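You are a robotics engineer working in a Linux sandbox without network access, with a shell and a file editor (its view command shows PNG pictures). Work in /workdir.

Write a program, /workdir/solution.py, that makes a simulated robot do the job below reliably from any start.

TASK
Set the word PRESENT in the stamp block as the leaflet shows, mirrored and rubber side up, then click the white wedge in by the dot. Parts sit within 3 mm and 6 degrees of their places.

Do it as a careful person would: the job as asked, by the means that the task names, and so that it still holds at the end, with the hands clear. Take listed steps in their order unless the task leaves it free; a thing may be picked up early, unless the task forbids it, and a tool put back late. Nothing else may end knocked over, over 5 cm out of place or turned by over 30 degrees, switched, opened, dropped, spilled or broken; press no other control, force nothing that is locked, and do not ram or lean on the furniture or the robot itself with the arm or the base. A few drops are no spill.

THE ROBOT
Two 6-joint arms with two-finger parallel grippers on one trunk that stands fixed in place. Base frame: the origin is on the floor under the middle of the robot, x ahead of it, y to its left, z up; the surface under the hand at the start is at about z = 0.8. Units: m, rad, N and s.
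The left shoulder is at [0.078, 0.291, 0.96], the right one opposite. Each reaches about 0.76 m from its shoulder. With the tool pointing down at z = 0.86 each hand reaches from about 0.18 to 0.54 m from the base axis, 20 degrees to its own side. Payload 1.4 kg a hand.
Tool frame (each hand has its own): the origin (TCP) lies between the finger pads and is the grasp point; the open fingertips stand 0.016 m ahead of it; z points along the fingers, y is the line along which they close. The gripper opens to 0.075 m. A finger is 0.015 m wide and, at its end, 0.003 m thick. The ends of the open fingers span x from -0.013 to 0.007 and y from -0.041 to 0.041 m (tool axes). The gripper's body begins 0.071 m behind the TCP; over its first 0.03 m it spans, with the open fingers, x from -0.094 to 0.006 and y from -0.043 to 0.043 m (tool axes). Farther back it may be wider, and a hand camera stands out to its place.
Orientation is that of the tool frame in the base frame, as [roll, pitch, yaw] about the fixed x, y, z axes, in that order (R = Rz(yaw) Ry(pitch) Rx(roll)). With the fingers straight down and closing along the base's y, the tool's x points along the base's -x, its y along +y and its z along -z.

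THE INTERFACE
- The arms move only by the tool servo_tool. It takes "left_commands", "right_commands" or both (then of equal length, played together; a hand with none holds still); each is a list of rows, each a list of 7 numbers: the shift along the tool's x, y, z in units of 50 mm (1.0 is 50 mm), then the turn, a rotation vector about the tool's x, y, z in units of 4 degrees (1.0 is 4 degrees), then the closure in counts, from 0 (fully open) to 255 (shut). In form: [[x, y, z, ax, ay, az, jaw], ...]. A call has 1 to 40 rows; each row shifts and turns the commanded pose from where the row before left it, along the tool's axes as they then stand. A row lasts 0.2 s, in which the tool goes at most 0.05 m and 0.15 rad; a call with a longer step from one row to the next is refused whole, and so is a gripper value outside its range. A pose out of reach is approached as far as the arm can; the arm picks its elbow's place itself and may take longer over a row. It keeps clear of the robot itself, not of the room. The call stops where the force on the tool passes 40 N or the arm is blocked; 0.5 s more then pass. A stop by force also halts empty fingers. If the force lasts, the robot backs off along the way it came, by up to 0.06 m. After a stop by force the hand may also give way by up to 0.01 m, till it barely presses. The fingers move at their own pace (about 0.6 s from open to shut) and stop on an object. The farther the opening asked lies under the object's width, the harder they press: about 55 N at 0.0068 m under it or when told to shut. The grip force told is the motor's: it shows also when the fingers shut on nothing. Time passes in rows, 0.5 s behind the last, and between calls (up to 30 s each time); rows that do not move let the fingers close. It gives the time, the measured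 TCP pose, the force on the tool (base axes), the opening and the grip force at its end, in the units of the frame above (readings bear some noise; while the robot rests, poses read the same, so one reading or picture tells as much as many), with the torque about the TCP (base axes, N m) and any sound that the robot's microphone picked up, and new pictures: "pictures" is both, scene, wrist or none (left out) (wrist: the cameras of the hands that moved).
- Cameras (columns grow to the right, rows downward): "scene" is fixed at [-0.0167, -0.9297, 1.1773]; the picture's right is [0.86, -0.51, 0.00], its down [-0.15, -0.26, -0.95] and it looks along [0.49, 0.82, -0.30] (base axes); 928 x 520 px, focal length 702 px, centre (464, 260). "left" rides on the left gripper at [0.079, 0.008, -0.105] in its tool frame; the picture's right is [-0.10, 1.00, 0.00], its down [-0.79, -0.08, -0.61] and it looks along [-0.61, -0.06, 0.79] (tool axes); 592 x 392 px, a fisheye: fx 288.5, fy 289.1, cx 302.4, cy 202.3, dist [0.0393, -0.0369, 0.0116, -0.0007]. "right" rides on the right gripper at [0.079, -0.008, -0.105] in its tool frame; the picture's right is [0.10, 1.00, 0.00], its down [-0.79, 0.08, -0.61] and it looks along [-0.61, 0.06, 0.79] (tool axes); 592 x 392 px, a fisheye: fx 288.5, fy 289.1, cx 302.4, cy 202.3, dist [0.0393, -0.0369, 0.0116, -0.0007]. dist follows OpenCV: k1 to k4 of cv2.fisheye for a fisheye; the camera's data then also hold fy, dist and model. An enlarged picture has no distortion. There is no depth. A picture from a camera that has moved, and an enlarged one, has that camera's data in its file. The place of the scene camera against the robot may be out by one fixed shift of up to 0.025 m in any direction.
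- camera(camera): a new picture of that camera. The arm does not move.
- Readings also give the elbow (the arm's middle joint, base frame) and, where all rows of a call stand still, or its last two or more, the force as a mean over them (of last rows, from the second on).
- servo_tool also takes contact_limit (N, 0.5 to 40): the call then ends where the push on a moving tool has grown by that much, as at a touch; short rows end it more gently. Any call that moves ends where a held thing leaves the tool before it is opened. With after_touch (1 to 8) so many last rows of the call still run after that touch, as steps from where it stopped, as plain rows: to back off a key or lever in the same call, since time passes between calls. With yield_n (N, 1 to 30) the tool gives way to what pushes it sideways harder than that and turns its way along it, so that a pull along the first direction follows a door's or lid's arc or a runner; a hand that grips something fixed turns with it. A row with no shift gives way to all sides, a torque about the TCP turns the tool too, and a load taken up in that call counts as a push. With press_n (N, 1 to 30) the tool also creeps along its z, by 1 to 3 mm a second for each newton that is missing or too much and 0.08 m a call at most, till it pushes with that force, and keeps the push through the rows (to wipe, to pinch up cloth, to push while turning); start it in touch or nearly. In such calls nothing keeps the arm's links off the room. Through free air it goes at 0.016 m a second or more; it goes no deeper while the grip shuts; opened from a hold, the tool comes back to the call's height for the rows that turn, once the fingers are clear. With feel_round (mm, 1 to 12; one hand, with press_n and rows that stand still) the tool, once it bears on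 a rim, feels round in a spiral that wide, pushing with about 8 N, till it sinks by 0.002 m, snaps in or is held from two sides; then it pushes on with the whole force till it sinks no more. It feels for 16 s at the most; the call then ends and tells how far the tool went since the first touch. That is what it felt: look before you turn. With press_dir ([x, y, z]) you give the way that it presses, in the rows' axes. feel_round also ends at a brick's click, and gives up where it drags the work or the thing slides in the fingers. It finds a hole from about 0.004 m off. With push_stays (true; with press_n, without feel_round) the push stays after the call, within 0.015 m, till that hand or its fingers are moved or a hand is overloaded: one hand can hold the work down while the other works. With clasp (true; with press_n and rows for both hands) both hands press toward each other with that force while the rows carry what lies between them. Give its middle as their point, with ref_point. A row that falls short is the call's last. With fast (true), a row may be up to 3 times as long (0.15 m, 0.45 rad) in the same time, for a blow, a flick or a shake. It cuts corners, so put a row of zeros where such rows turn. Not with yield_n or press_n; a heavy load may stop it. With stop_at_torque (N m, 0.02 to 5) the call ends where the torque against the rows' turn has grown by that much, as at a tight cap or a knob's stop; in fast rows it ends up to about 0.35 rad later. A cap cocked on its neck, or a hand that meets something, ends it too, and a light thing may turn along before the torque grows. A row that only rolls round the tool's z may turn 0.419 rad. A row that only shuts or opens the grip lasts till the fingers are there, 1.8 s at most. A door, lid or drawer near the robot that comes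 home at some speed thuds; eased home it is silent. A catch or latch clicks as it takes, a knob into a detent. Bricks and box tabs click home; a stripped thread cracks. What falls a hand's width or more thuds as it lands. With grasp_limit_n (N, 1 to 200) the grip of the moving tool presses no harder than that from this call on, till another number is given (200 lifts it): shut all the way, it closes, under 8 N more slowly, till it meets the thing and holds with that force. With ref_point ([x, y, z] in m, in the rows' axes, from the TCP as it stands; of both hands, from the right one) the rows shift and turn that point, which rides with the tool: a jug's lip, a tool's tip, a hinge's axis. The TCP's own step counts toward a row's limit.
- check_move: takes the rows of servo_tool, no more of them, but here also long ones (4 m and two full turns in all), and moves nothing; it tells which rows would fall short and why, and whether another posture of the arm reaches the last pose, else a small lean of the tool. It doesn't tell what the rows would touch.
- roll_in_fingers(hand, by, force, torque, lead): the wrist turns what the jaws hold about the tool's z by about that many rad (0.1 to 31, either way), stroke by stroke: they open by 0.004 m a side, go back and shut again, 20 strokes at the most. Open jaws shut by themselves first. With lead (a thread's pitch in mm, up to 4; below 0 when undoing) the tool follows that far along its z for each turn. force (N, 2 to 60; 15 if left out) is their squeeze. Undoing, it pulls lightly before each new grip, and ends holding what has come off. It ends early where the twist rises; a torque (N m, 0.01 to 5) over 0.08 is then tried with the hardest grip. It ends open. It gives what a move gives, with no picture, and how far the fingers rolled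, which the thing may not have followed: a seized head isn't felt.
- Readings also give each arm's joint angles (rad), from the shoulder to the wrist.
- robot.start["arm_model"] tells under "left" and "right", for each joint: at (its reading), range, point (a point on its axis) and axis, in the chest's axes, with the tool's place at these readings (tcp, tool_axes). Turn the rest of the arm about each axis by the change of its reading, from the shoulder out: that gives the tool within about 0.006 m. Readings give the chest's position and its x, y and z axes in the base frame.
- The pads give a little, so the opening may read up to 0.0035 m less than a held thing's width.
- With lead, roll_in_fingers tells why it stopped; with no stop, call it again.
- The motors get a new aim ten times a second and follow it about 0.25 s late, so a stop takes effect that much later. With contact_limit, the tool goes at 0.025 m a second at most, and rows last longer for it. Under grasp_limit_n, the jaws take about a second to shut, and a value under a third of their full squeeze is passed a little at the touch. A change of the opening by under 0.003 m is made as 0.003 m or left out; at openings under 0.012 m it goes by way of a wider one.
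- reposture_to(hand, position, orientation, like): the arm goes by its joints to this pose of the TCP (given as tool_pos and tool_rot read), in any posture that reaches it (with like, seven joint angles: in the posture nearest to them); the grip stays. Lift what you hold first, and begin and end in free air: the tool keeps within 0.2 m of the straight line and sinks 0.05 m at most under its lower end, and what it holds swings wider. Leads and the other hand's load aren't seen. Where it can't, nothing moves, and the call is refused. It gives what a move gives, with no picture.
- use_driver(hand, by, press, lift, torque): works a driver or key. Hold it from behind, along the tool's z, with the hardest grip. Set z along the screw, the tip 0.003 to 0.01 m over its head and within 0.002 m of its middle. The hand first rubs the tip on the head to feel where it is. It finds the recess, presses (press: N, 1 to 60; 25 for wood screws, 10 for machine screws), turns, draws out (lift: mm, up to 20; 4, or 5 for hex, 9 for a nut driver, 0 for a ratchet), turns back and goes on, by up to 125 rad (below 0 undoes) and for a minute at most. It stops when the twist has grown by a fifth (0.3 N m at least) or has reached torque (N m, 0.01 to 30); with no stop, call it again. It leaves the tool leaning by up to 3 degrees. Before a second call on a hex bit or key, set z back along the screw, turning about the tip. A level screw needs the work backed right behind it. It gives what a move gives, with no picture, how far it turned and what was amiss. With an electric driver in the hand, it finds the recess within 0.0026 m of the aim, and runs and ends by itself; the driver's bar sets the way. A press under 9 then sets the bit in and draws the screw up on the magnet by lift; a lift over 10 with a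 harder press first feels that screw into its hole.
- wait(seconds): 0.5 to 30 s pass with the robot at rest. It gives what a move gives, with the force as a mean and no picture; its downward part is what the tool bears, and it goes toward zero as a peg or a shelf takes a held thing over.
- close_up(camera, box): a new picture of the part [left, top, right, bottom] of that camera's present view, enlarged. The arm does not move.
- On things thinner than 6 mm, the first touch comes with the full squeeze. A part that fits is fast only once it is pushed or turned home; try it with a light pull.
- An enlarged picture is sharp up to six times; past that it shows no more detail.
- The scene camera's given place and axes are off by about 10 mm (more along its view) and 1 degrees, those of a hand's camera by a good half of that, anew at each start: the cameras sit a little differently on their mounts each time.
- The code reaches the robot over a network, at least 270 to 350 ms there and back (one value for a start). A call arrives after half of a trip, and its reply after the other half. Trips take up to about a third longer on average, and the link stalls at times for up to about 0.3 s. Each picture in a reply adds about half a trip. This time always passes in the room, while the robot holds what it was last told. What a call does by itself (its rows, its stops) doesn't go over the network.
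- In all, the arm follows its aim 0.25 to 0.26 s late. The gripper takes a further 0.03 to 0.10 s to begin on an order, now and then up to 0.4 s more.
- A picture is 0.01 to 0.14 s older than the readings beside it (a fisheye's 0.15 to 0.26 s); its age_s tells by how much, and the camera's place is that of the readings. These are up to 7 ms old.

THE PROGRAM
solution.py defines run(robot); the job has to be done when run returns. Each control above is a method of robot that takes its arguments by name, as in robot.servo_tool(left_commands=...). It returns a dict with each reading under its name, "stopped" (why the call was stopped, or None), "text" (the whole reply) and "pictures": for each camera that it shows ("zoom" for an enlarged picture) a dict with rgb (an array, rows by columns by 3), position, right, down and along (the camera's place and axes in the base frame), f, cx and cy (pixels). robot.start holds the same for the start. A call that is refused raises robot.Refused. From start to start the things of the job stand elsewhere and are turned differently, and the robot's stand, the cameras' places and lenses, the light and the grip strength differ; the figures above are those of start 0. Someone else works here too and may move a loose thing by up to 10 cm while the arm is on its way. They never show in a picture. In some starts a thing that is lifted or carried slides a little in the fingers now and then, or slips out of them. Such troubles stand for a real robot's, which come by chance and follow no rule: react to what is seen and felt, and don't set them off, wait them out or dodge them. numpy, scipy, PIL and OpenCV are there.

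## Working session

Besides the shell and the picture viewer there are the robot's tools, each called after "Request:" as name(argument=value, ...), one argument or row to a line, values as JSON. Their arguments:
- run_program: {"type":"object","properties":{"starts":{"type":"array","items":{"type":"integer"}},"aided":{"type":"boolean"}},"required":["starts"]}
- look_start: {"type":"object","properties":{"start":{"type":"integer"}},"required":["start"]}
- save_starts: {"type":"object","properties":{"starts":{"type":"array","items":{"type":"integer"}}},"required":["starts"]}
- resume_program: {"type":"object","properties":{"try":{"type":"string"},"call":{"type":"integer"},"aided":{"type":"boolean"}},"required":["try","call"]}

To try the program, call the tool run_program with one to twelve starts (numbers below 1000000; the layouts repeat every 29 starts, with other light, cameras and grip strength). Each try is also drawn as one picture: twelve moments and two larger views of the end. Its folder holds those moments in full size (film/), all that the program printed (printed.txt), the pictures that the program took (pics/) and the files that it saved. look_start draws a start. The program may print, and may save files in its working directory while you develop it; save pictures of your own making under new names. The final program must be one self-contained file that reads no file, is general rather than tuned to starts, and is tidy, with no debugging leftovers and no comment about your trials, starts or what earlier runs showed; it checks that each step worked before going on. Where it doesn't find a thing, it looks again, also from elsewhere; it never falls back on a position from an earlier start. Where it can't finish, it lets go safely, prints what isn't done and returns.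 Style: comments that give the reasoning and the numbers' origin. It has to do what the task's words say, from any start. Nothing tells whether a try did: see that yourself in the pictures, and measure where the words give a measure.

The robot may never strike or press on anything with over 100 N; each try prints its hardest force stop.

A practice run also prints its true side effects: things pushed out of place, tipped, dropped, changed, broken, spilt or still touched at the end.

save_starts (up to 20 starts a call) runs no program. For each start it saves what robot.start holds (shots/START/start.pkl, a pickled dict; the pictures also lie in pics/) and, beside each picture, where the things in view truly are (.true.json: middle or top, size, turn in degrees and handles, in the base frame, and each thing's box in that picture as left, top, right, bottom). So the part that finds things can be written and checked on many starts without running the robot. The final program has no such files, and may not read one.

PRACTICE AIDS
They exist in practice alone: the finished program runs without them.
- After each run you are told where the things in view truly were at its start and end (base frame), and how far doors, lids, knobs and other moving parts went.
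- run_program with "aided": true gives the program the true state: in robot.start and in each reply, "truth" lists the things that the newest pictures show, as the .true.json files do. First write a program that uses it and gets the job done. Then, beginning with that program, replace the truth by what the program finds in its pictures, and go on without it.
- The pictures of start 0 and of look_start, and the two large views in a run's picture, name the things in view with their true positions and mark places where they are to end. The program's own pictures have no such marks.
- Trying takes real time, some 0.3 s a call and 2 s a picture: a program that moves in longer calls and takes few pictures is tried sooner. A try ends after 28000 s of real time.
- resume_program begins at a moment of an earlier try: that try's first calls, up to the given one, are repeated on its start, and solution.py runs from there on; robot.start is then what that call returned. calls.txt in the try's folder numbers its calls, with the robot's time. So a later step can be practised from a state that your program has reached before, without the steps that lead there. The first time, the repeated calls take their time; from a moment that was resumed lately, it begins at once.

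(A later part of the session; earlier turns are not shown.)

```bash
cd /workdir; cat src/0_head.py src/1_arm.py src/2_things.py; cat build.py
```

```text
"""Set PRESENT in the stamp block, mirrored and rubber side up, and click the wedge in.

The arms' readings are off by millimetres and degrees, so all fine work is judged in the hand
cameras. Each picture is fitted to the block and its board, which tells where that hand truly is.
Parts are found by colour and outline. A part that lies on its side, or that no hand can bring to
the slot the right way round, is first set down elsewhere on the board and taken anew.

Unless a comment says otherwise, places are in metres in the block's frame: origin in the middle
of its top, x away from the robot, y along the slot away from the dot, z up. A pose is a 4 x 4
matrix, and most helpers also take stacks of them.
"""
from functools import cached_property
from itertools import product

import cv2
import numpy as np
from scipy import sparse
from scipy.spatial import ConvexHull
from scipy.spatial.transform import Rotation

rad = np.radians
norm = np.linalg.norm
UP = np.array([0.0, 0.0, 1.0])


# ---------------------------------------------------------------------------------------------
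# Geometry
# ---------------------------------------------------------------------------------------------

def rot(axis, angle):
    """Rotation about the x, y or z axis (0, 1, 2)."""
    angle = np.asarray(angle, float)
    i, j = (axis + 1) % 3, (axis + 2) % 3
    R = np.zeros(angle.shape + (3, 3))
    R[..., axis, axis] = 1
    R[..., i, i] = R[..., j, j] = np.cos(angle)
    R[..., j, i], R[..., i, j] = np.sin(angle), -np.sin(angle)
    return R


def pose(R=np.eye(3), p=(0, 0, 0)):
    R, p = np.asarray(R, float), np.asarray(p, float)
    T = np.zeros(np.broadcast_shapes(R.shape[:-2], p.shape[:-1]) + (4, 4))
    T[..., :3, :3], T[..., :3, 3], T[..., 3, 3] = R, p, 1
    return T


def inv(T):
    R = np.swapaxes(T[..., :3, :3], -1, -2)
    return pose(R, -(R @ T[..., :3, 3:])[..., 0])


def apply(T, points):
    return np.asarray(points) @ np.swapaxes(T[..., :3, :3], -1, -2) + T[..., None, :3, 3]


def twist(v):
    """The pose of a shift and a rotation vector, given as six numbers."""
    v = np.array(v, float)
    return pose(Rotation.from_rotvec(v[..., 3:]).as_matrix(), v[..., :3])


def untwist(T):
    return np.concatenate([T[..., :3, 3], Rotation.from_matrix(T[..., :3, :3]).as_rotvec()], -1)


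def unit(v):
    return v / (norm(v, axis=-1, keepdims=True) + 1e-12)


def ramp(value, low, high):
    """0 at low, 1 at high."""
    return np.clip((value - low) / (high - low), 0, 1)


def grid(xs, ys, zs):
    return np.stack(np.meshgrid(xs, ys, zs, indexing="ij"), -1).reshape(-1, 3).astype(float)


def rectangle(half_x, half_y, z, x=0.0):
    """Corners of a level rectangle, anticlockwise from above."""
    return np.array([[x + a * half_x, b * half_y, z] for a, b in ((-1, -1), (1, -1), (1, 1), (-1, 1))])


def segment(a, b, step):
    """Evenly spaced points on an edge, each with the edge's direction: rows of six numbers."""
    a, b = np.asarray(a, float), np.asarray(b, float)
    n = max(1, round(norm(b - a) / step))
    return np.hstack([a + (np.arange(n)[:, None] + 0.5) / n * (b - a), np.tile(unit(b - a), (n, 1))])


def outline(corners, step):
    return np.vstack([segment(a, b, step) for a, b in zip(corners, np.roll(corners, -1, 0))])


def solid(corners):
    """The planes (outward normal, offset) that bound the convex hull of the corners."""
    planes = ConvexHull(corners).equations
    return planes[np.unique(planes.round(5) + 0.0, axis=0, return_index=True)[1]]


def hidden(eye, points, solids, skin=-2e-4):
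    """Which points the solids, thickened by skin, hide from the eye (or each from its own eye)."""
    result = np.zeros(len(points), bool)
    for planes in solids:
        a = eye @ planes[:, :3].T + planes[:, 3] - skin
        b = points @ planes[:, :3].T + planes[:, 3] - skin
        t = a / np.where(np.abs(a - b) < 1e-12, -1e-12, a - b)
        result |= np.where(a > b, t, 0).max(1) < np.where(a > b, 1, t).min(1).clip(None, 1)
    return result


def carried(T, solids):
    return [planes @ inv(T) for planes in solids]
# ---------------------------------------------------------------------------------------------
# The arm's kinematics (base frame), from robot.start["arm_model"]
# ---------------------------------------------------------------------------------------------

SIDES = {"left": 1, "right": -1}
# Joints: base, shoulder, elbow, wrist pitch, wrist yaw, roll. The elbow is kept 0.4 rad short of
# straight, where small shifts of the tool would need large turns.
JOINT_LOW = np.array([-2.583, -1.536, 0.4, -1.536, -1.536, -2.059])
JOINT_HIGH = np.array([2.583, 2.059, 3.054, 1.536, 1.536, 2.059])
SHOULDER, UPPER_ARM, FOREARM, WRIST = 0.02, 0.264, (0.245, 0.06), 0.074
FLANGE_TO_TCP = np.array([0.0439, 0, 0.1663])
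FORWARD = rot(1, np.pi / 2)
DOWN = rot(1, np.pi)


def arm_base(side):
    return np.array([0.06, 0.3 * SIDES[side], 0.96])


def links(side, q):
    """The poses behind each of the six joints, and last that of the tool."""
    q = np.asarray(q, float)
    steps = [pose(rot(2, q[..., 0]), arm_base(side)),
             pose(rot(1, q[..., 1]), (SHOULDER, 0, 0)),
             pose(rot(1, q[..., 2] - np.pi / 2), (0, 0, UPPER_ARM)),
             pose(rot(1, q[..., 3]), (FOREARM[0], 0, FOREARM[1])),
             pose(rot(2, q[..., 4]), (WRIST, 0, 0)),
             pose(FORWARD @ rot(2, q[..., 5])),
             pose(p=FLANGE_TO_TCP)]
    chain = steps[:1]
    for step in steps[1:]:
        chain.append(chain[-1] @ step)
    return chain


def fk(side, q):
    return links(side, q)[-1]


def ik(side, T):
    """Joint angles for a tool pose, elbow up. Out of reach, the elbow lies beyond its range."""
    R = T[..., :3, :3]
    wrist = T[..., :3, 3] - R @ FLANGE_TO_TCP - arm_base(side)
    base = np.arctan2(wrist[..., 1], wrist[..., 0])
    along = (rot(2, -base) @ R)[..., 2]
    yaw = np.arcsin(np.clip(along[..., 1], -1, 1))
    pitch = np.arctan2(-along[..., 2], along[..., 0])
    out = np.hypot(wrist[..., 0], wrist[..., 1]) - SHOULDER - WRIST * np.cos(pitch)
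    high = wrist[..., 2] + WRIST * np.sin(pitch)
    span = np.hypot(out, high)
    cosine = (UPPER_ARM ** 2 + span ** 2 - np.hypot(*FOREARM) ** 2) / (2 * UPPER_ARM * span)
    upper = np.arctan2(high, out) + np.arccos(np.clip(cosine, -1, 1))
    fore = (np.arctan2(FOREARM[1], FOREARM[0])
            - np.arctan2(high - UPPER_ARM * np.sin(upper), out - UPPER_ARM * np.cos(upper)))
    rest = np.swapaxes(rot(2, base) @ rot(1, pitch) @ rot(2, yaw) @ FORWARD, -1, -2) @ R
    return np.stack([base, np.pi / 2 - upper, np.where(np.abs(cosine) < 1, fore + upper, 0),
                     pitch - fore, yaw, np.arctan2(rest[..., 1, 0], rest[..., 0, 0])], -1)


def joint_room(q):
    """How far the tightest joint is from its limit."""
    return np.minimum(q - JOINT_LOW, JOINT_HIGH - q).min(-1)


def attitude(yaw, tilt):
    """Fingers down, turned by yaw and leaning by tilt toward the camera's side (degrees)."""
    return rot(2, rad(yaw)) @ rot(1, -rad(tilt)) @ DOWN


def nominal_mount(side):
    """The hand camera in the tool frame, as the robot's description gives it."""
    s = SIDES[side]
    right, along = np.array([-0.0976 * s, 0.9952, 0]), np.array([-0.6092, -0.0597 * s, 0.7908])
    R = Rotation.from_matrix(np.c_[right, np.cross(along, right), along]).as_matrix()
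    return pose(R, (0.0792, 0.0078 * s, -0.1047))
# ---------------------------------------------------------------------------------------------
# The things, as measured in close-ups
# ---------------------------------------------------------------------------------------------

BLOCK_X, BLOCK_Y = 0.025, 0.0875                  # half sizes
SLOT_X, SLOT_Y, SLOT_Z = 0.0116, 0.0686, -0.009   # half sizes, and the floor
BOARD_MID, BOARD_X, BOARD_Y, BOARD_Z = -0.03, 0.105, 0.23, -0.024
TABLE_Z = -0.033
DOT_Y, DOT_RADIUS = -0.078, 0.0052
CLEAT_X, CLEAT_Y, CLEAT_Z = 0.033, 0.096, -0.016  # the cleats round the block's corners
PART_Y = 0.011                                    # every part is 22 mm across the slot

# Colour as hue (degrees) and saturation in the plane of View.chroma.
COLOURS = {"orange": (62, 1.36), "blue": (250, 0.82), "red": (31, 1.17), "green": (137, 0.74),
           "yellow": (80, 1.42), "teal": (202, 0.69), "pink": (11, 0.69), "purple": (316, 0.51)}
BOARD_CHROMA = np.array([0.095, 0.247])

# The rubber letters seen from above, hence mirrored: loops of x, y in tenths of a millimetre.
GLYPHS = {
    "T": ["-67,85 67,85 67,55 17,55 17,-85 -17,-85 -17,55 -67,55"],
    "N": ["-84,85 -48,85 -48,-25 54,85 84,85 84,-85 48,-85 48,25 -54,-85 -84,-85"],
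    "E": ["-56,85 59,85 59,-85 -59,-85 -59,-55 18,-55 18,-15 -54,-15 -54,15 18,15 18,55 -56,55"],
    "S": ["-9,86 -32,80 -46,71 -46,34 -21,50 -6,55 12,51 17,41 10,29 -26,7 -45,-10 -54,-38 -48,-59 "
          "-34,-75 -18,-83 4,-86 30,-80 52,-66 52,-24 31,-43 8,-54 -10,-51 -17,-38 -10,-25 28,-1 "
          "45,14 54,40 50,58 34,76 16,83"],
    "R": ["72,85 4,85 -13,78 -26,67 -35,51 -36,26 -31,11 -14,-6 -74,-85 -30,-85 6,-34 20,-21 36,-19 "
          "36,-85 72,-85", "36,53 36,16 20,16 6,22 1,34 5,46 18,53"],
    "P": ["62,85 -8,85 -27,82 -43,75 -55,63 -63,45 -62,17 -54,2 -41,-9 -22,-15 24,-18 24,-85 62,-85",
          "22,52 22,16 -7,16 -17,20 -23,33 -18,47 -4,52"],
    "L": ["14,85 47,85 47,-85 -48,-85 -48,-53 14,-53"],
    "A": ["-10,85 10,85 78,-85 46,-85 27,-41 -27,-41 -46,-85 -78,-85", "0,32 13,-6 -13,-6"],
}

# The leaflet's order, from the slot's far end to the dot: letter, colour, width.
WORD = [("T", "orange", 0.018), ("N", "blue", 0.021), ("E", "red", 0.016), ("S", "green", 0.015),
        ("E", "red", 0.016), ("R", "yellow", 0.019), ("P", "teal", 0.017), ("wedge", None, 0.014)]
SPARES = [("L", "pink", 0.014), ("A", "purple", 0.020)]


def ground(points):
    """Height of the table, the board, the cleats or the block under the points."""
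    x, y = np.abs(points[..., 0]), np.abs(points[..., 1])
    z = np.where((np.abs(points[..., 0] - BOARD_MID) < BOARD_X) & (y < BOARD_Y), BOARD_Z, TABLE_Z)
    z = np.where((x < CLEAT_X) & (y < CLEAT_Y) & (y > SLOT_Y) & (x > 0.008), CLEAT_Z, z)
    z = np.where((x < BLOCK_X) & (y < BLOCK_Y), 0.0, z)
    # The slot counts as a little larger, or a part seen slightly off in it would be put on its rim.
    return np.where((x < SLOT_X + 0.0012) & (y < SLOT_Y + 0.002), SLOT_Z, z)


class Fixture:
    """The edges of the block and its board, against which every picture is placed."""

    def __init__(self):
        turn = np.arange(16) * np.pi / 8
        dot = np.c_[DOT_RADIUS * np.cos(turn), DOT_Y + DOT_RADIUS * np.sin(turn), np.full(16, 0.0008)]
        groups = {"rim": outline(rectangle(BLOCK_X, BLOCK_Y, 0), 0.003),
                  "foot": outline(rectangle(BLOCK_X, BLOCK_Y, BOARD_Z + 0.001), 0.004),
                  "slot": outline(rectangle(SLOT_X, SLOT_Y, 0), 0.003),
                  "floor": outline(rectangle(SLOT_X, SLOT_Y, SLOT_Z), 0.005),
                  "dot": outline(dot, 0.01),
                  "board": outline(rectangle(BOARD_X, BOARD_Y, BOARD_Z, BOARD_MID), 0.008),
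                  "board foot": outline(rectangle(BOARD_X, BOARD_Y, TABLE_Z + 0.0018, BOARD_MID), 0.012)}
        self.edges = np.vstack(list(groups.values()))
        self.names = np.concatenate([[name] * len(edges) for name, edges in groups.items()])
        self.short = np.abs(self.edges[:, 3]) > 0.5             # those across the slot
        self.solids = [solid(grid((BOARD_MID - BOARD_X, BOARD_MID + BOARD_X), (-BOARD_Y, BOARD_Y),
                                  (TABLE_Z, BOARD_Z)))]
        for s in (1, -1):
            self.solids += [solid(grid((s * SLOT_X, s * BLOCK_X), (-BLOCK_Y, BLOCK_Y), (BOARD_Z, 0))),
                            solid(grid((-BLOCK_X, BLOCK_X), (s * SLOT_Y, s * BLOCK_Y), (BOARD_Z, 0)))]
            self.solids += [solid(grid((s * 0.008, s * CLEAT_X), (t * SLOT_Y, t * CLEAT_Y), (BOARD_Z, CLEAT_Z)))
                            for t in (1, -1)]


FIXTURE = Fixture()
BODY, OUTSIDE, PLATE, RUBBER = range(4)           # what a spot of a picture may show
CORNER, PLATE_FOOT, LETTER_FOOT, LETTER_TOP = range(4)             # kinds of edges
BODY_TOP, PLATE_TOP = 0.0088, 0.0105              # of a stamp, from its middle


class Part:
    """A stamp or the wedge. Its frame: x along its width, y up the letter, z to the rubber side."""

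    def __init__(self, name, colour, width):
        self.name, self.colour = name, colour
        self.pose = None                          # where it was last seen; None once it is lifted
        self.lost = True                          # it is neither there nor in a hand
        self.detail = 0                           # pixels to the millimetre in the picture that gave the pose
        self.seated = False
        self.tried = []                           # hands and tool orientations that failed to take it
        self.symmetric = name in ("N", "wedge")   # alike after a half turn about z
        a, b = width / 2, PART_Y
        if colour:    # a body with a chamfered foot, then a pale plate, then the rubber letter
            c, top, taper, inset = 0.012, BODY_TOP, 0.0012, 0.0012
        else:         # the wedge tapers on all sides toward its foot
            c, top, taper, inset = 0.010, 0.010, 0.005, 0.003
        self.half = np.array([a, b, c])
        rings = [rectangle(a - inset, b - inset, -c), rectangle(a, b, taper - c), rectangle(a, b, top)]
        plate = [rectangle(a - 0.001, b - 0.001, z) for z in (BODY_TOP, PLATE_TOP)] * bool(colour)
        self.pieces = [solid(np.vstack(piece)) for piece in (rings, plate) if piece]
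        self.solid = solid(np.vstack(rings + plate))
        loops = [np.array([pair.split(",") for pair in loop.split()], np.float32) * 1e-4
                 for loop in GLYPHS.get(name, [])]

        # Points on its edges, each with its kind and the normals of the two faces that meet there.
        edges = [outline(ring, 0.002) for ring in rings]
        edges += [segment(p, q, 0.002) for low, high in zip(rings, rings[1:]) for p, q in zip(low, high)]
        edges, body = np.vstack(edges), self.pieces[0]
        self.skin = np.vstack([edges[:, :3], rectangle(a * 0.6, b * 0.7, c)])
        groups = [(edges, CORNER, body[np.argsort(-(edges[:, :3] @ body[:, :3].T + body[:, 3]))[:, :2], :3])]
        raised = [(ring, PLATE_FOOT) for ring in plate[:1]]
        for k, loop in enumerate(loops):          # anticlockwise, but a hole clockwise
            loop = loop if (cv2.contourArea(loop * 1e3, True) > 0) == (k == 0) else loop[::-1]
            raised += [(np.c_[loop, np.full(len(loop), z)], kind) for z, kind in ((PLATE_TOP, LETTER_FOOT), (c, LETTER_TOP))]
        for ring, kind in raised:
            edges = outline(ring, 0.002)
            groups.append((edges, kind, np.stack(np.broadcast_arrays(np.cross(edges[:, 3:], UP), UP), 1)))
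        self.edges = np.vstack([edges for edges, _, _ in groups])
        self.kinds = np.concatenate([[kind] * len(edges) for edges, kind, _ in groups])
        self.faces = np.vstack([faces for _, _, faces in groups])

        # Spots on its faces: place, normal and what they show.
        spread = np.linspace(-0.75, 0.75, 4)
        heights = (top + taper - c) / 2 + spread * (top - taper + c) / 2
        spots = [(grid(spread * (a - inset), spread * (b - inset), [-c]), -UP, BODY)]
        for s in (1, -1):
            spots += [(grid([s * a], spread * b, heights), (s, 0, 0), BODY),
                      (grid(spread * a, [s * b], heights), (0, s, 0), BODY)]
            if colour:
                spots += [(grid([s * (a - 0.001)], spread * b, [0.0098]), (s, 0, 0), PLATE),
                          (grid(spread * a, [s * (b - 0.001)], [0.0098]), (0, s, 0), PLATE)]
        if not colour:
            spots.append((grid(spread * a, spread * b, [top]), UP, BODY))
        if loops:
            points = grid(np.linspace(0.0018 - a, a - 0.0018, 9), np.linspace(0.0018 - b, b - 0.0018, 12), [0])
            inside = np.array([[cv2.pointPolygonTest(loop * 1e3, (x * 1e3, y * 1e3), True) for loop in loops]
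                               for x, y, _ in points])             # in mm
            inside = (inside * ([1] + [-1] * (len(loops) - 1))).min(1)
            spots += [(points[inside > 0.3] + c * UP, UP, RUBBER), (points[inside < -0.5] + 0.011 * UP, UP, PLATE)]
        self.spots = np.vstack([points for points, _, _ in spots])
        self.normals = np.vstack([np.tile(normal, (len(points), 1)) for points, normal, _ in spots])
        self.shows = np.concatenate([[shows] * len(points) for points, _, shows in spots])

    def settled(self, T):
        """The pose raised or lowered until the part rests on what is under it."""
        points = apply(T, self.skin * 0.999)
        T = T.copy()
        T[..., 2, 3] += (ground(points) - points[..., 2]).max(-1)
        return T


def finger_solids(opening):
    """The gripper as far as it shows in its own camera (tool frame)."""
    # Sections of a finger: z, front x, back x, thickness.
    sections = [(0.016, 0.006, -0.006, 0.003), (-0.012, 0.007, -0.027, 0.008), (-0.062, 0.008, -0.07, 0.027)]
    solids = [solid(grid((-0.094, 0.008), (-0.06, 0.06), (-0.1, -0.058)))]
    for s, pair in product((1, -1), zip(sections, sections[1:])):
        solids.append(solid([[x, s * y, z] for z, front, back, thick in pair for x in (front, back)
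                             for y in (opening / 2, opening / 2 + thick)]))
    return solids
import glob,sys,re
s='\n\n'.join(open(f).read().rstrip('\n')+'\n' for f in sorted(glob.glob('/workdir/src/*.py')))
open('/workdir/sol.py','w').write(s+'\nfrom devlog import log,describe,show\n')
def strip(s):
    out=[];depth=0
    for l in s.split('\n'):
        if depth or l.lstrip().startswith('log('):
            depth+=l.count('(')-l.count(')'); continue
        out.append(l)
    return '\n'.join(out)
if 'final' in sys.argv: open('/workdir/solution.py','w').write(strip(s))
if 'dev' in sys.argv:
    open('/workdir/solution.py','w').write(s+"\nimport sys\nsys.path.insert(0,'/workdir')\nfrom devlog import log,describe,show\nimport rec,devlog\ndevlog.S=globals()\nrun=rec.wrap(run)\n")
```

```bash
cd /workdir; cat src/3_view.py src/4_find.py
```

```text
# ---------------------------------------------------------------------------------------------
# Pictures
# ---------------------------------------------------------------------------------------------

NUDGES = twist(np.eye(6) * 1e-5)


def sample(image, pixels):
    """The image between its pixels, at places given in an array of any shape."""
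    flat = np.asarray(pixels, np.float32).reshape(-1, 2)
    sheet = np.resize(flat, (len(flat) // 1024 + 1, 1024, 2))      # remap wants a 2-D table
    values = cv2.remap(image, sheet, None, cv2.INTER_LINEAR, borderMode=cv2.BORDER_REPLICATE)
    channels = image.shape[2:]
    return values.reshape((-1,) + channels)[:len(flat)].reshape(pixels.shape[:-1] + channels)


def blur(image, sigma):
    return cv2.GaussianBlur(image, (0, 0), sigma)


class View:
    """A picture of a hand camera, with the camera's pose and the fingers that stand in it."""

    def __init__(self, picture, camera_pose, fingers):
        self.rgb = picture["rgb"].astype(np.float32)
        self.focal = np.array([picture["f"], picture.get("fy", picture["f"])])
        self.centre = np.array([picture["cx"], picture["cy"]])
        self.dist = picture["dist"] if picture.get("model") == "fisheye" else None
        self.pose = camera_pose
        self.fingers = fingers                    # solids in the camera's frame
        self.placed = False                       # whether the block and board in it bear that pose out
        self.board_colour = np.array([160.0, 145.0, 118.0])        # until balance() has measured it

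    @property
    def eye(self):
        return self.pose[:3, 3]

    @cached_property
    def tone(self):
        """The root of the brightness, in which the grain is about as strong in shade as in light."""
        return np.sqrt(blur(self.rgb, max(0.6, self.focal[0] / 1100)) + 4)

    @cached_property
    def grain(self):
        """The steepness of the tone where the picture shows no edge."""
        return np.median(norm(self.tone[2::3, ::3] - self.tone[:-2:3, ::3], axis=-1)) / 2 + 0.004

    def bend(self, angle):
        """The distance from the picture's centre, in focal lengths, of a ray at this angle."""
        if self.dist is None:
            return np.tan(np.minimum(angle, 1.5))
        return angle * (1 + angle ** 2 * np.polyval(self.dist[::-1], angle ** 2))

    def pixels(self, points):
        local = (points - self.eye) @ self.pose[:3, :3]
        off_axis = np.hypot(local[..., :1], local[..., 1:2]) + 1e-12
        return local[..., :2] / off_axis * self.bend(np.arctan2(off_axis, local[..., 2:])) * self.focal + self.centre

    def sees(self, points, solids=()):
        """Which points lie in the picture, behind neither the fingers nor the given solids."""
        pixels = self.pixels(points)
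        ok = ((pixels > 4) & (pixels < np.array(self.rgb.shape[1::-1]) - 5)).all(-1)
        if self.dist is not None:
            ok &= norm(pixels - self.centre, axis=-1) < 296         # the fisheye's corners are black
        ok &= ~hidden(self.eye, points, carried(self.pose, self.fingers), skin=0.002)
        return ok & ~hidden(self.eye, points, solids)

    def scale(self, point):
        """Pixels to the millimetre at that point."""
        return self.focal[0] / norm(point - self.eye) / 1000

    def balance(self):
        """Measures the board's colour, against which all others are judged."""
        points = grid(np.linspace(-0.13, 0.07, 21), np.linspace(-0.22, 0.22, 45), [BOARD_Z])
        points = points[self.sees(points, FIXTURE.solids)]
        if len(points) > 20:
            self.board_colour = np.median(sample(self.rgb, self.pixels(points)), 0)

    def chroma(self, rgb):
        """Log ratios red/green and yellow/blue, zero on grey, and log brightness against the board."""
        logs = np.log((rgb + 6) / (self.board_colour + 6))
        return logs @ np.array([[1, 0.5], [-1, 0.5], [0, -1]]) + BOARD_CHROMA, logs.mean(-1)

    def likeness(self, rgb, colour):
        """How far each pixel looks like a part's body, like anything else, like plate, like rubber."""
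        chroma, brightness = self.chroma(rgb)
        saturation = norm(chroma, axis=-1)
        if colour is None:
            # The wedge is paler than the board, though its shaded sides take on the board's tint.
            body = np.maximum(ramp(saturation, 0.22, 0.14), ramp(saturation, 0.45, 0.35) * ramp(brightness, -0.15, -0.3))
            body *= ramp(brightness, -1.3, -0.9)
        else:
            hue, full = COLOURS[colour]
            along = chroma @ [np.cos(rad(hue)), np.sin(rad(hue))]
            across = np.abs(chroma @ [-np.sin(rad(hue)), np.cos(rad(hue))])
            body = ramp(along / full, 0.4, 0.65) * ramp(across, 0.26, 0.14)
        dull = ramp(saturation, 0.6, 0.4)
        return np.stack([body, 1 - body, dull * ramp(brightness, -0.9, -0.4), dull * ramp(brightness, -0.5, -0.9)])

    def edge_normals(self, T, edges):
        """Where the edges of a thing at pose T show, and the picture's direction across them."""
        pixels = self.pixels(apply(T, edges[:, :3]))
        along = unit(self.pixels(apply(T, edges[:, :3] + 1e-4 * edges[:, 3:])) - pixels)
        return pixels, along[:, ::-1] * [1, -1]

    def edge_slopes(self, T, edges, pixels, normals):
        """How those edges move across themselves as the thing shifts and turns in its own frame."""
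        return np.einsum("kij,ij->ik", self.pixels(apply(T @ NUDGES, edges[:, :3])) - pixels, normals) * 1e5


def profiles(image, pixels, normals, offsets, length=1.5):
    """The image along each normal, averaged over a short piece of the edge."""
    along = normals[:, ::-1] * [1, -1]
    places = pixels[:, None] + normals[:, None] * offsets[:, None]
    return np.mean([sample(image, places + along[:, None] * t) for t in np.linspace(-length, length, 5)], 0)


def nearest_peak(response, offsets, spread):
    """Place and height of each row's strongest peak, near ones being preferred."""
    rows = np.arange(len(response))
    before, middle, after = response[:, :-2], response[:, 1:-1], response[:, 2:]
    peaks = np.where((middle >= before) & (middle >= after), middle, 0)
    k = (peaks * np.exp(-0.5 * (offsets[1:-1] / spread) ** 2)).argmax(1)
    a, b, c = before[rows, k], middle[rows, k], after[rows, k]
    between = np.clip(0.5 * (a - c) / np.minimum(a - 2 * b + c, -1e-9), -0.5, 0.5)
    return offsets[k + 1] + between * (offsets[1] - offsets[0]), peaks[rows, k]


def find_edges(view, pixels, normals, reach, length=1.5):
    """The offset (pixels) and steepness (tone to the pixel) of the edge within reach of each place."""
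    step = max(0.5, reach / 12)
    offsets = np.arange(-np.ceil(reach / step) - 2, np.ceil(reach / step) + 3) * step
    tones = profiles(view.tone, pixels, normals, offsets, length)
    return nearest_peak(norm(tones[:, 2:] - tones[:, :-2], axis=-1) / (2 * step), offsets[1:-1], 0.7 * reach)


def robust_step(slopes, offsets, weights, scale, prior, pull):
    """Least squares that drop offsets far beyond scale; prior (information) draws the step to pull."""
    step = np.zeros(len(prior))
    for slack in (4, 2, 1, 1, 1):
        w = weights / (1 + ((offsets - slopes @ step) / (scale * slack)) ** 2) ** 2 / scale ** 2
        information = slopes.T @ (slopes * w[:, None]) + prior
        step = np.linalg.solve(information, slopes.T @ (w * offsets) + prior @ pull)
    return step, information


def firmness(spread, axes=np.eye(3)):
    """The information of a shift and a turn that are known to these spreads along the given axes."""
    both = np.kron(np.eye(2), axes)
    return both @ np.diag(1 / np.asarray(spread) ** 2) @ both.T
# ---------------------------------------------------------------------------------------------
# Finding a part's pose
# ---------------------------------------------------------------------------------------------

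def resting_turns(leaning):
    """Orientations 15 degrees apart: flat on each face and, if leaning, also resting on an edge."""
    tilts = rad(np.arange(0, 360, 15 if leaning else 90))
    turns = np.concatenate([rot(0, tilts), rot(1, tilts), rot(1, np.pi / 2) @ rot(2, tilts)])
    turns = turns[np.unique(turns[:, 2].round(3) + 0.0, axis=0, return_index=True)[1]]
    return (rot(2, rad(np.arange(0, 360, 15)))[:, None] @ turns).reshape(-1, 3, 3)


def lean(T):
    """The angle by which a part is off resting flat on a face."""
    return np.arccos(np.abs(T[..., 2, :3]).max(-1).clip(0, 1))


def flattened(T):
    """The pose turned the shortest way until a face is level."""
    axis = np.abs(T[2, :3]).argmax()
    up = T[:3, axis] * np.sign(T[2, axis])
    turn = Rotation.from_rotvec(unit(np.cross(up, UP)) * lean(T)).as_matrix()
    return pose(turn @ T[:3, :3], T[:3, 3])


def by_a_step(point, radius):
    """Whether a part within radius (mm) of the point could lean on a step of the ground."""
    span = np.linspace(-1, 1, 5) * (radius + 14) / 1000
    return np.ptp(ground(point + grid(span, span, [0]))) > 0


def facing(part, eyes):
    """For eyes in the part's frame: which edges show, which of them border it, and how squarely
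    each spot is seen."""
    turned = np.einsum("...ei,efi->...ef", unit(eyes[..., None, :] - part.edges[:, :3]), part.faces) > 0.05
    one, both = turned[..., 0] != turned[..., 1], turned.all(-1)
    shown = np.select([part.kinds == CORNER, part.kinds == LETTER_TOP], [one | both, one & turned[..., 1]], both)
    square = np.einsum("...si,si->...s", unit(eyes[..., None, :] - part.spots), part.normals).clip(0)
    return shown, one & (part.kinds == CORNER), square


def feature_maps(view, part, axes, distance, half, solids):
    """A square of the picture, as a camera with these axes would show it at a pixel to the
    millimetre: four maps of likeness, then eight of straight sharp edges, one for each direction."""
    span = (np.arange(6 * half + 3) - 3 * half - 1) / 3000          # worked out three times finer
    points = view.eye + np.stack(np.broadcast_arrays(span, span[:, None], distance), -1) @ axes.T
    pixels = view.pixels(points)
    tone = sample(view.tone, pixels)
    size = (2 * half + 1,) * 2
    maps = [cv2.resize(m, size, interpolation=cv2.INTER_AREA) for m in view.likeness(tone ** 2 - 4, part.colour)]
    dx, dy = (cv2.Sobel(tone, -1, *order, scale=1 / 8) for order in ((1, 0), (0, 1)))
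    for angle in np.arange(8) * np.pi / 8:
        c, s = np.cos(angle), np.sin(angle)
        y, x = np.mgrid[-6:7, -6:7]
        line = np.exp(-0.5 * ((x * c + y * s) / 0.6) ** 2 - 0.5 * ((y * c - x * s) / 3) ** 2)
        line = (line / line.sum()).astype(np.float32)
        across = norm(cv2.filter2D(dy * np.float32(c) - dx * np.float32(s), -1, line.T[::-1]), axis=-1)
        along = cv2.filter2D(norm(dx * np.float32(c) + dy * np.float32(s), axis=-1), -1, line.T[::-1])
        sharp = (across - blur(across, 4)).clip(0)                  # leaves out soft shadows
        maps.append(blur(cv2.dilate(sharp / (sharp + along + 0.02), np.ones((3, 3))), 1.5)[1::3, 1::3])
    maps = np.array(maps, np.float32)
    seen = view.sees(points[1::3, 1::3].reshape(-1, 3), solids).reshape(size)
    return np.where(seen, maps, np.float32([0.5] * 4 + [0.2] * 8)[:, None, None])


def rough_poses(view, part, turns, near, radius, solids=()):
    """Slides the part in each orientation over the picture as a template, within radius (mm) of a
    point. Gives each one's best score and pose; how far off it is, this cannot tell."""
    ahead = unit(near - view.eye)
    right = unit(np.cross(ahead, view.pose[:3, 1]))
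    axes, distance = np.c_[right, np.cross(ahead, right), ahead], norm(near - view.eye)
    half = radius + 24                             # no part reaches 24 mm from its middle
    maps = feature_maps(view, part, axes, distance, half, solids)

    def project(points):
        local = points @ np.swapaxes(turns, 1, 2) @ axes
        return local[..., :2] * 1000 * distance / (distance + local[..., 2:])

    shown, border, square = facing(part, (view.eye - near) @ turns)
    places = project(part.edges[:, :3])
    along = project(part.edges[:, :3] + 1e-4 * part.edges[:, 3:]) - places
    direction = np.round(np.arctan2(along[..., 1], along[..., 0]) * 8 / np.pi).astype(int) % 8
    length = shown * norm(along, axis=-1)
    terms = [(places, 4 + direction, length / length.sum(1, keepdims=True)),
             (project(part.spots), part.shows, square / square.sum(1, keepdims=True) * (1 if part.colour else 0.3))]
    if part.colour:
        terms.append((places + 2 * unit(places), OUTSIDE, 0.6 * border / border.sum(1, keepdims=True)))
    side = 2 * half + 1
    cells = np.hstack([(kind * side + half + at[..., 1].round()) * side + half + at[..., 0].round()
                       for at, kind, _ in terms]).astype(int)
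    weights = np.hstack([weight for _, _, weight in terms])
    rows, columns = np.nonzero(weights)
    used, which = np.unique(cells[rows, columns], return_inverse=True)
    templates = sparse.csr_matrix((weights[rows, columns].astype(np.float32), (rows, which)))
    shifts = np.array([s for s in product(range(-radius, radius + 1), repeat=2) if np.hypot(*s) <= radius])
    scores = templates @ maps.ravel()[used[:, None] + shifts @ [1, side]]
    rays = np.c_[shifts[scores.argmax(1)] / 1000, np.full(len(turns), distance)] @ axes.T
    return scores.max(1), pose(turns, view.eye + rays)


def difference(part, A, B):
    """How far the part's corners lie apart between two poses."""
    corners = grid((-1, 1), (-1, 1), (-1, 1)) * part.half
    twins = [corners, corners * [-1, -1, 1]][:1 + part.symmetric]
    return min(norm(apply(A, corners) - apply(B, twin), axis=-1).max() for twin in twins)


def shown_edges(view, part, T, solids):
    """The indices of the part's edge points that the view shows, and which of them border it."""
    eye = apply(inv(T), [view.eye])[0]
    shown, border, _ = facing(part, eye)
    shown &= ~hidden(eye, part.edges[:, :3], part.pieces)
    shown[shown] = view.sees(apply(T, part.edges[shown, :3]), solids)
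    return np.flatnonzero(shown), border[shown]


def match_edges(view, part, T, solids, reach):
    """Looks within reach (mm) of each shown edge point for an edge with the right colours on its
    two sides. Gives the offsets (mm), their slopes, how clear each find is and how much it counts."""
    shown, border = shown_edges(view, part, T, solids)
    edges, kinds, (wall, floor) = part.edges[shown], part.kinds[shown], np.swapaxes(part.faces[shown], 0, 1)
    scale = view.scale(T[:3, 3])
    pixels, normals = view.edge_normals(T, edges)
    # The normals are to point away from the body's colour, or away from the dark letter.
    inward = np.where((kinds == PLATE_FOOT)[:, None], wall - floor, np.where((kinds == LETTER_FOOT)[:, None], floor - wall, -wall - floor))
    normals *= -np.sign(((view.pixels(apply(T, edges[:, :3] + 1e-4 * inward)) - pixels) * normals).sum(1))[:, None]

    reach, beside = max(1.5, reach * scale), max(1.5, 0.5 * scale)              # pixels
    step = max(0.5, reach / 14)
    side = int(np.ceil(beside / step))
    count = int(np.ceil(reach / step)) + 1
    offsets = np.arange(-count - side, count + side + 1) * step
    tones = profiles(view.tone, pixels, normals, offsets, 0.6 * scale)
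    steepness = norm(np.gradient(tones, step, axis=1), axis=-1)[:, side:-side]
    body, light = view.likeness(tones ** 2 - 4, part.colour)[BODY], np.log(tones.mean(-1))
    inner, outer = body[:, :-2 * side], body[:, 2 * side:]
    crease, letter = ((kinds == CORNER) & ~border)[:, None], (kinds >= LETTER_FOOT)[:, None]
    # White paper looks like the wedge, so what lies beyond its outline matters less.
    right = np.where(crease, inner * outer, inner * (1 - (0.85 if part.colour else 0.5) * outer))
    right = np.where(letter, (1 - inner) * ramp(light[:, 2 * side:] - light[:, :-2 * side], 0, 0.12), right)
    offset, height = nearest_peak(steepness * (0.03 + right), offsets[side:-side], 0.7 * reach)
    at = np.arange(len(offset)), np.round(offset / step).astype(int).clip(-count, count) + count
    clarity = ramp(steepness[at] / view.grain, 1.5, 5) * ramp(right[at], 0.05, 0.5)
    # Light may fall alike on the two faces of a crease.
    worth = np.where(crease[:, 0], 0.4, 1) * min(1, scale / 3)
    return offset / scale, view.edge_slopes(T, edges, pixels, normals) / scale, clarity, worth


def fit_part(views, part, T, rule, prior, solids, reaches=(2.5, 1.5, 1.0, 0.7)):
    """The pose near T whose edges fit the pictures, drawn by prior to the pose that rule(T) gives."""
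    for reach in reaches:
        offsets, slopes, clarity, worth = map(np.concatenate, zip(*(match_edges(view, part, T, solids, reach) for view in views)))
        R, aim = T[:3, :3], rule(T)
        slopes = (slopes.reshape(-1, 2, 3) @ R.T).reshape(-1, 6)
        pull = untwist(pose(aim[:3, :3] @ R.T, aim[:3, 3] - T[:3, 3]))
        step, _ = robust_step(slopes, offsets, 0.3 * clarity * worth, reach / 3, prior, pull)
        T = pose(twist(step)[:3, :3] @ R, T[:3, 3] + step[:3])
    return T


def fit_resting(views, part, T, solids):
    """Refines the pose of a part that lies on the ground, flat or leaning as it is in T."""
    if lean(T) > 0.05:
        T = fit_part(views, part, T, part.settled, firmness((0.01, 0.01, 0.004, 0.2, 0.2, 0.3)), solids)
    if lean(T) <= 0.05:
        T = fit_part(views, part, T, lambda A: part.settled(flattened(A)),
                     firmness((0.01, 0.01, 0.0005, 0.01, 0.01, 0.3)), solids)
    return T


def agreement(views, part, T, solids):
    """How well the pictures bear a pose out: the shares of its edges and of its colours found."""
    # Sums and weights. The weights start above zero, so a pose that explains more counts for more.
    edge_hits, colour_hits = [(0, 8)], [(0, 4)]
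    for view in views:
        scale = view.scale(T[:3, 3])
        worth = min(1, scale / 3)
        offsets, _, clarity, counts = match_edges(view, part, T, solids, 1.0)
        edge_hits.append((clarity * ramp(np.abs(offsets) * min(1, scale / 2), 0.6, 0.25) @ counts, counts.sum()))
        _, border, square = facing(part, apply(inv(T), [view.eye])[0])
        points, shows, weights = apply(T, part.spots), part.shows, square
        if part.colour:
            rim = apply(T, part.edges[border, :3])
            ahead = unit(T[:3, 3] - view.eye)
            outward = rim - T[:3, 3]
            points = np.vstack([points, rim + 0.0015 * unit(outward - np.outer(outward @ ahead, ahead))])
            shows, weights = np.r_[shows, [OUTSIDE] * len(rim)], np.r_[weights, [0.5] * len(rim)]
        weights = weights * view.sees(points, solids) * worth
        likeness = view.likeness(sample(view.rgb, view.pixels(points)), part.colour)
        colour_hits.append((likeness[shows, np.arange(len(points))] @ weights, weights.sum()))
    return np.array([np.divide(*np.sum(hits, 0)) for hits in (edge_hits, colour_hits)])


def merit(views, part, T, solids):
    """One score for a resting pose. Colour counts only as far as edges bear it out, for paper has
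    the wedge's colour all over; and leaning is less likely than lying flat."""
    edges, colours = agreement(views, part, T, solids)
    return (edges + min(colours, edges + 0.25)) / 2 - 0.03 * (lean(T) > 0.1)


def locate(views, part, near, radius, solids):
    """Resting poses near a point that the first picture suggests, refined in all: (score, pose), best first."""
    leaning, eye = by_a_step(near, radius), views[0].eye
    scores, poses = rough_poses(views[0], part, resting_turns(leaning), near, radius)
    starts, found = [], []
    for T in poses[np.argsort(0.02 * (lean(poses) > 0.1) - scores)[:400]]:
        ray = T[:3, 3] - eye
        for _ in range(3):                         # along the line of sight, onto what it rests on
            T[:3, 3] = eye + ray * (part.settled(T)[2, 3] - eye[2]) / ray[2]
        if all(difference(part, T, other) > 0.005 for other in starts):
            starts.append(T)
            T = fit_resting(views, part, T, solids)
            found.append((merit(views, part, T, solids), T))
            if len(found) == (16 if leaning else 7):
                break
    return sorted(found, key=lambda pair: -pair[0])


def locate_held(view, part, tool, held, solids):
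    """How well a held part's edges fit and its pose in the tool frame, given where it was before."""
    def refine(start, spread, reaches):
        T = fit_part([view], part, start, lambda _: start, firmness(spread, tool[:3, :3]), solids, reaches)
        return agreement([view], part, T, solids)[0], inv(tool) @ T

    before = tool @ held
    stayed = refine(before, (0.0005, 0.0005, 0.0005, 0.01, 0.015, 0.01), (1.2, 0.7, 0.7))
    # Between flat pads it can only slide along them and turn about the line of closing.
    play = 0.02 if np.abs(held[1, :3]).max() > 0.97 else 0.15
    turns = (tool @ pose(rot(1, rad(np.arange(-60, 61, 6)))) @ held)[:, :3, :3]
    scores, poses = rough_poses(view, part, turns, before[:3, 3], 10, solids)
    starts = [before, *poses[np.argsort(-scores)[:4]]]
    if stayed[0] < 0.7:                            # the block's colour can mislead the template
        aside = unit(np.cross(tool[:3, 1], view.eye - before[:3, 3]))
        starts += [pose(turns[k], before[:3, 3] + shift * aside) for k in (6, 8, 10, 12, 14) for shift in (-0.004, 0, 0.004)]
    slid = max((refine(T, (0.003, 0.001, 0.003, play, 0.1, play), (2, 1.5, 1, 0.7, 0.7)) for T in starts),
               key=lambda pair: pair[0])
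    # In the shadow over the slot a false pose can gain a few hundredths; a true slip gains far more.
    return slid if slid[0] > stayed[0] + 0.1 else stayed


def locate_near(view, part, T, solids):
    """Score and pose of a part that still lies as in T, but may seem shifted by the arm's error.
    It is not put back on the ground: from a flat angle that would magnify the error."""
    shifted = rough_poses(view, part, T[None, :3, :3], T[:3, 3], 8, solids)[1][0]
    prior = firmness((0.0015, 0.0015, 0.0015, 0.02, 0.02, 0.08))
    poses = [fit_part([view], part, start, lambda _: start, prior, solids) for start in (T, shifted)]
    return max(((merit([view], part, A, solids), A) for A in poses), key=lambda pair: pair[0])
```

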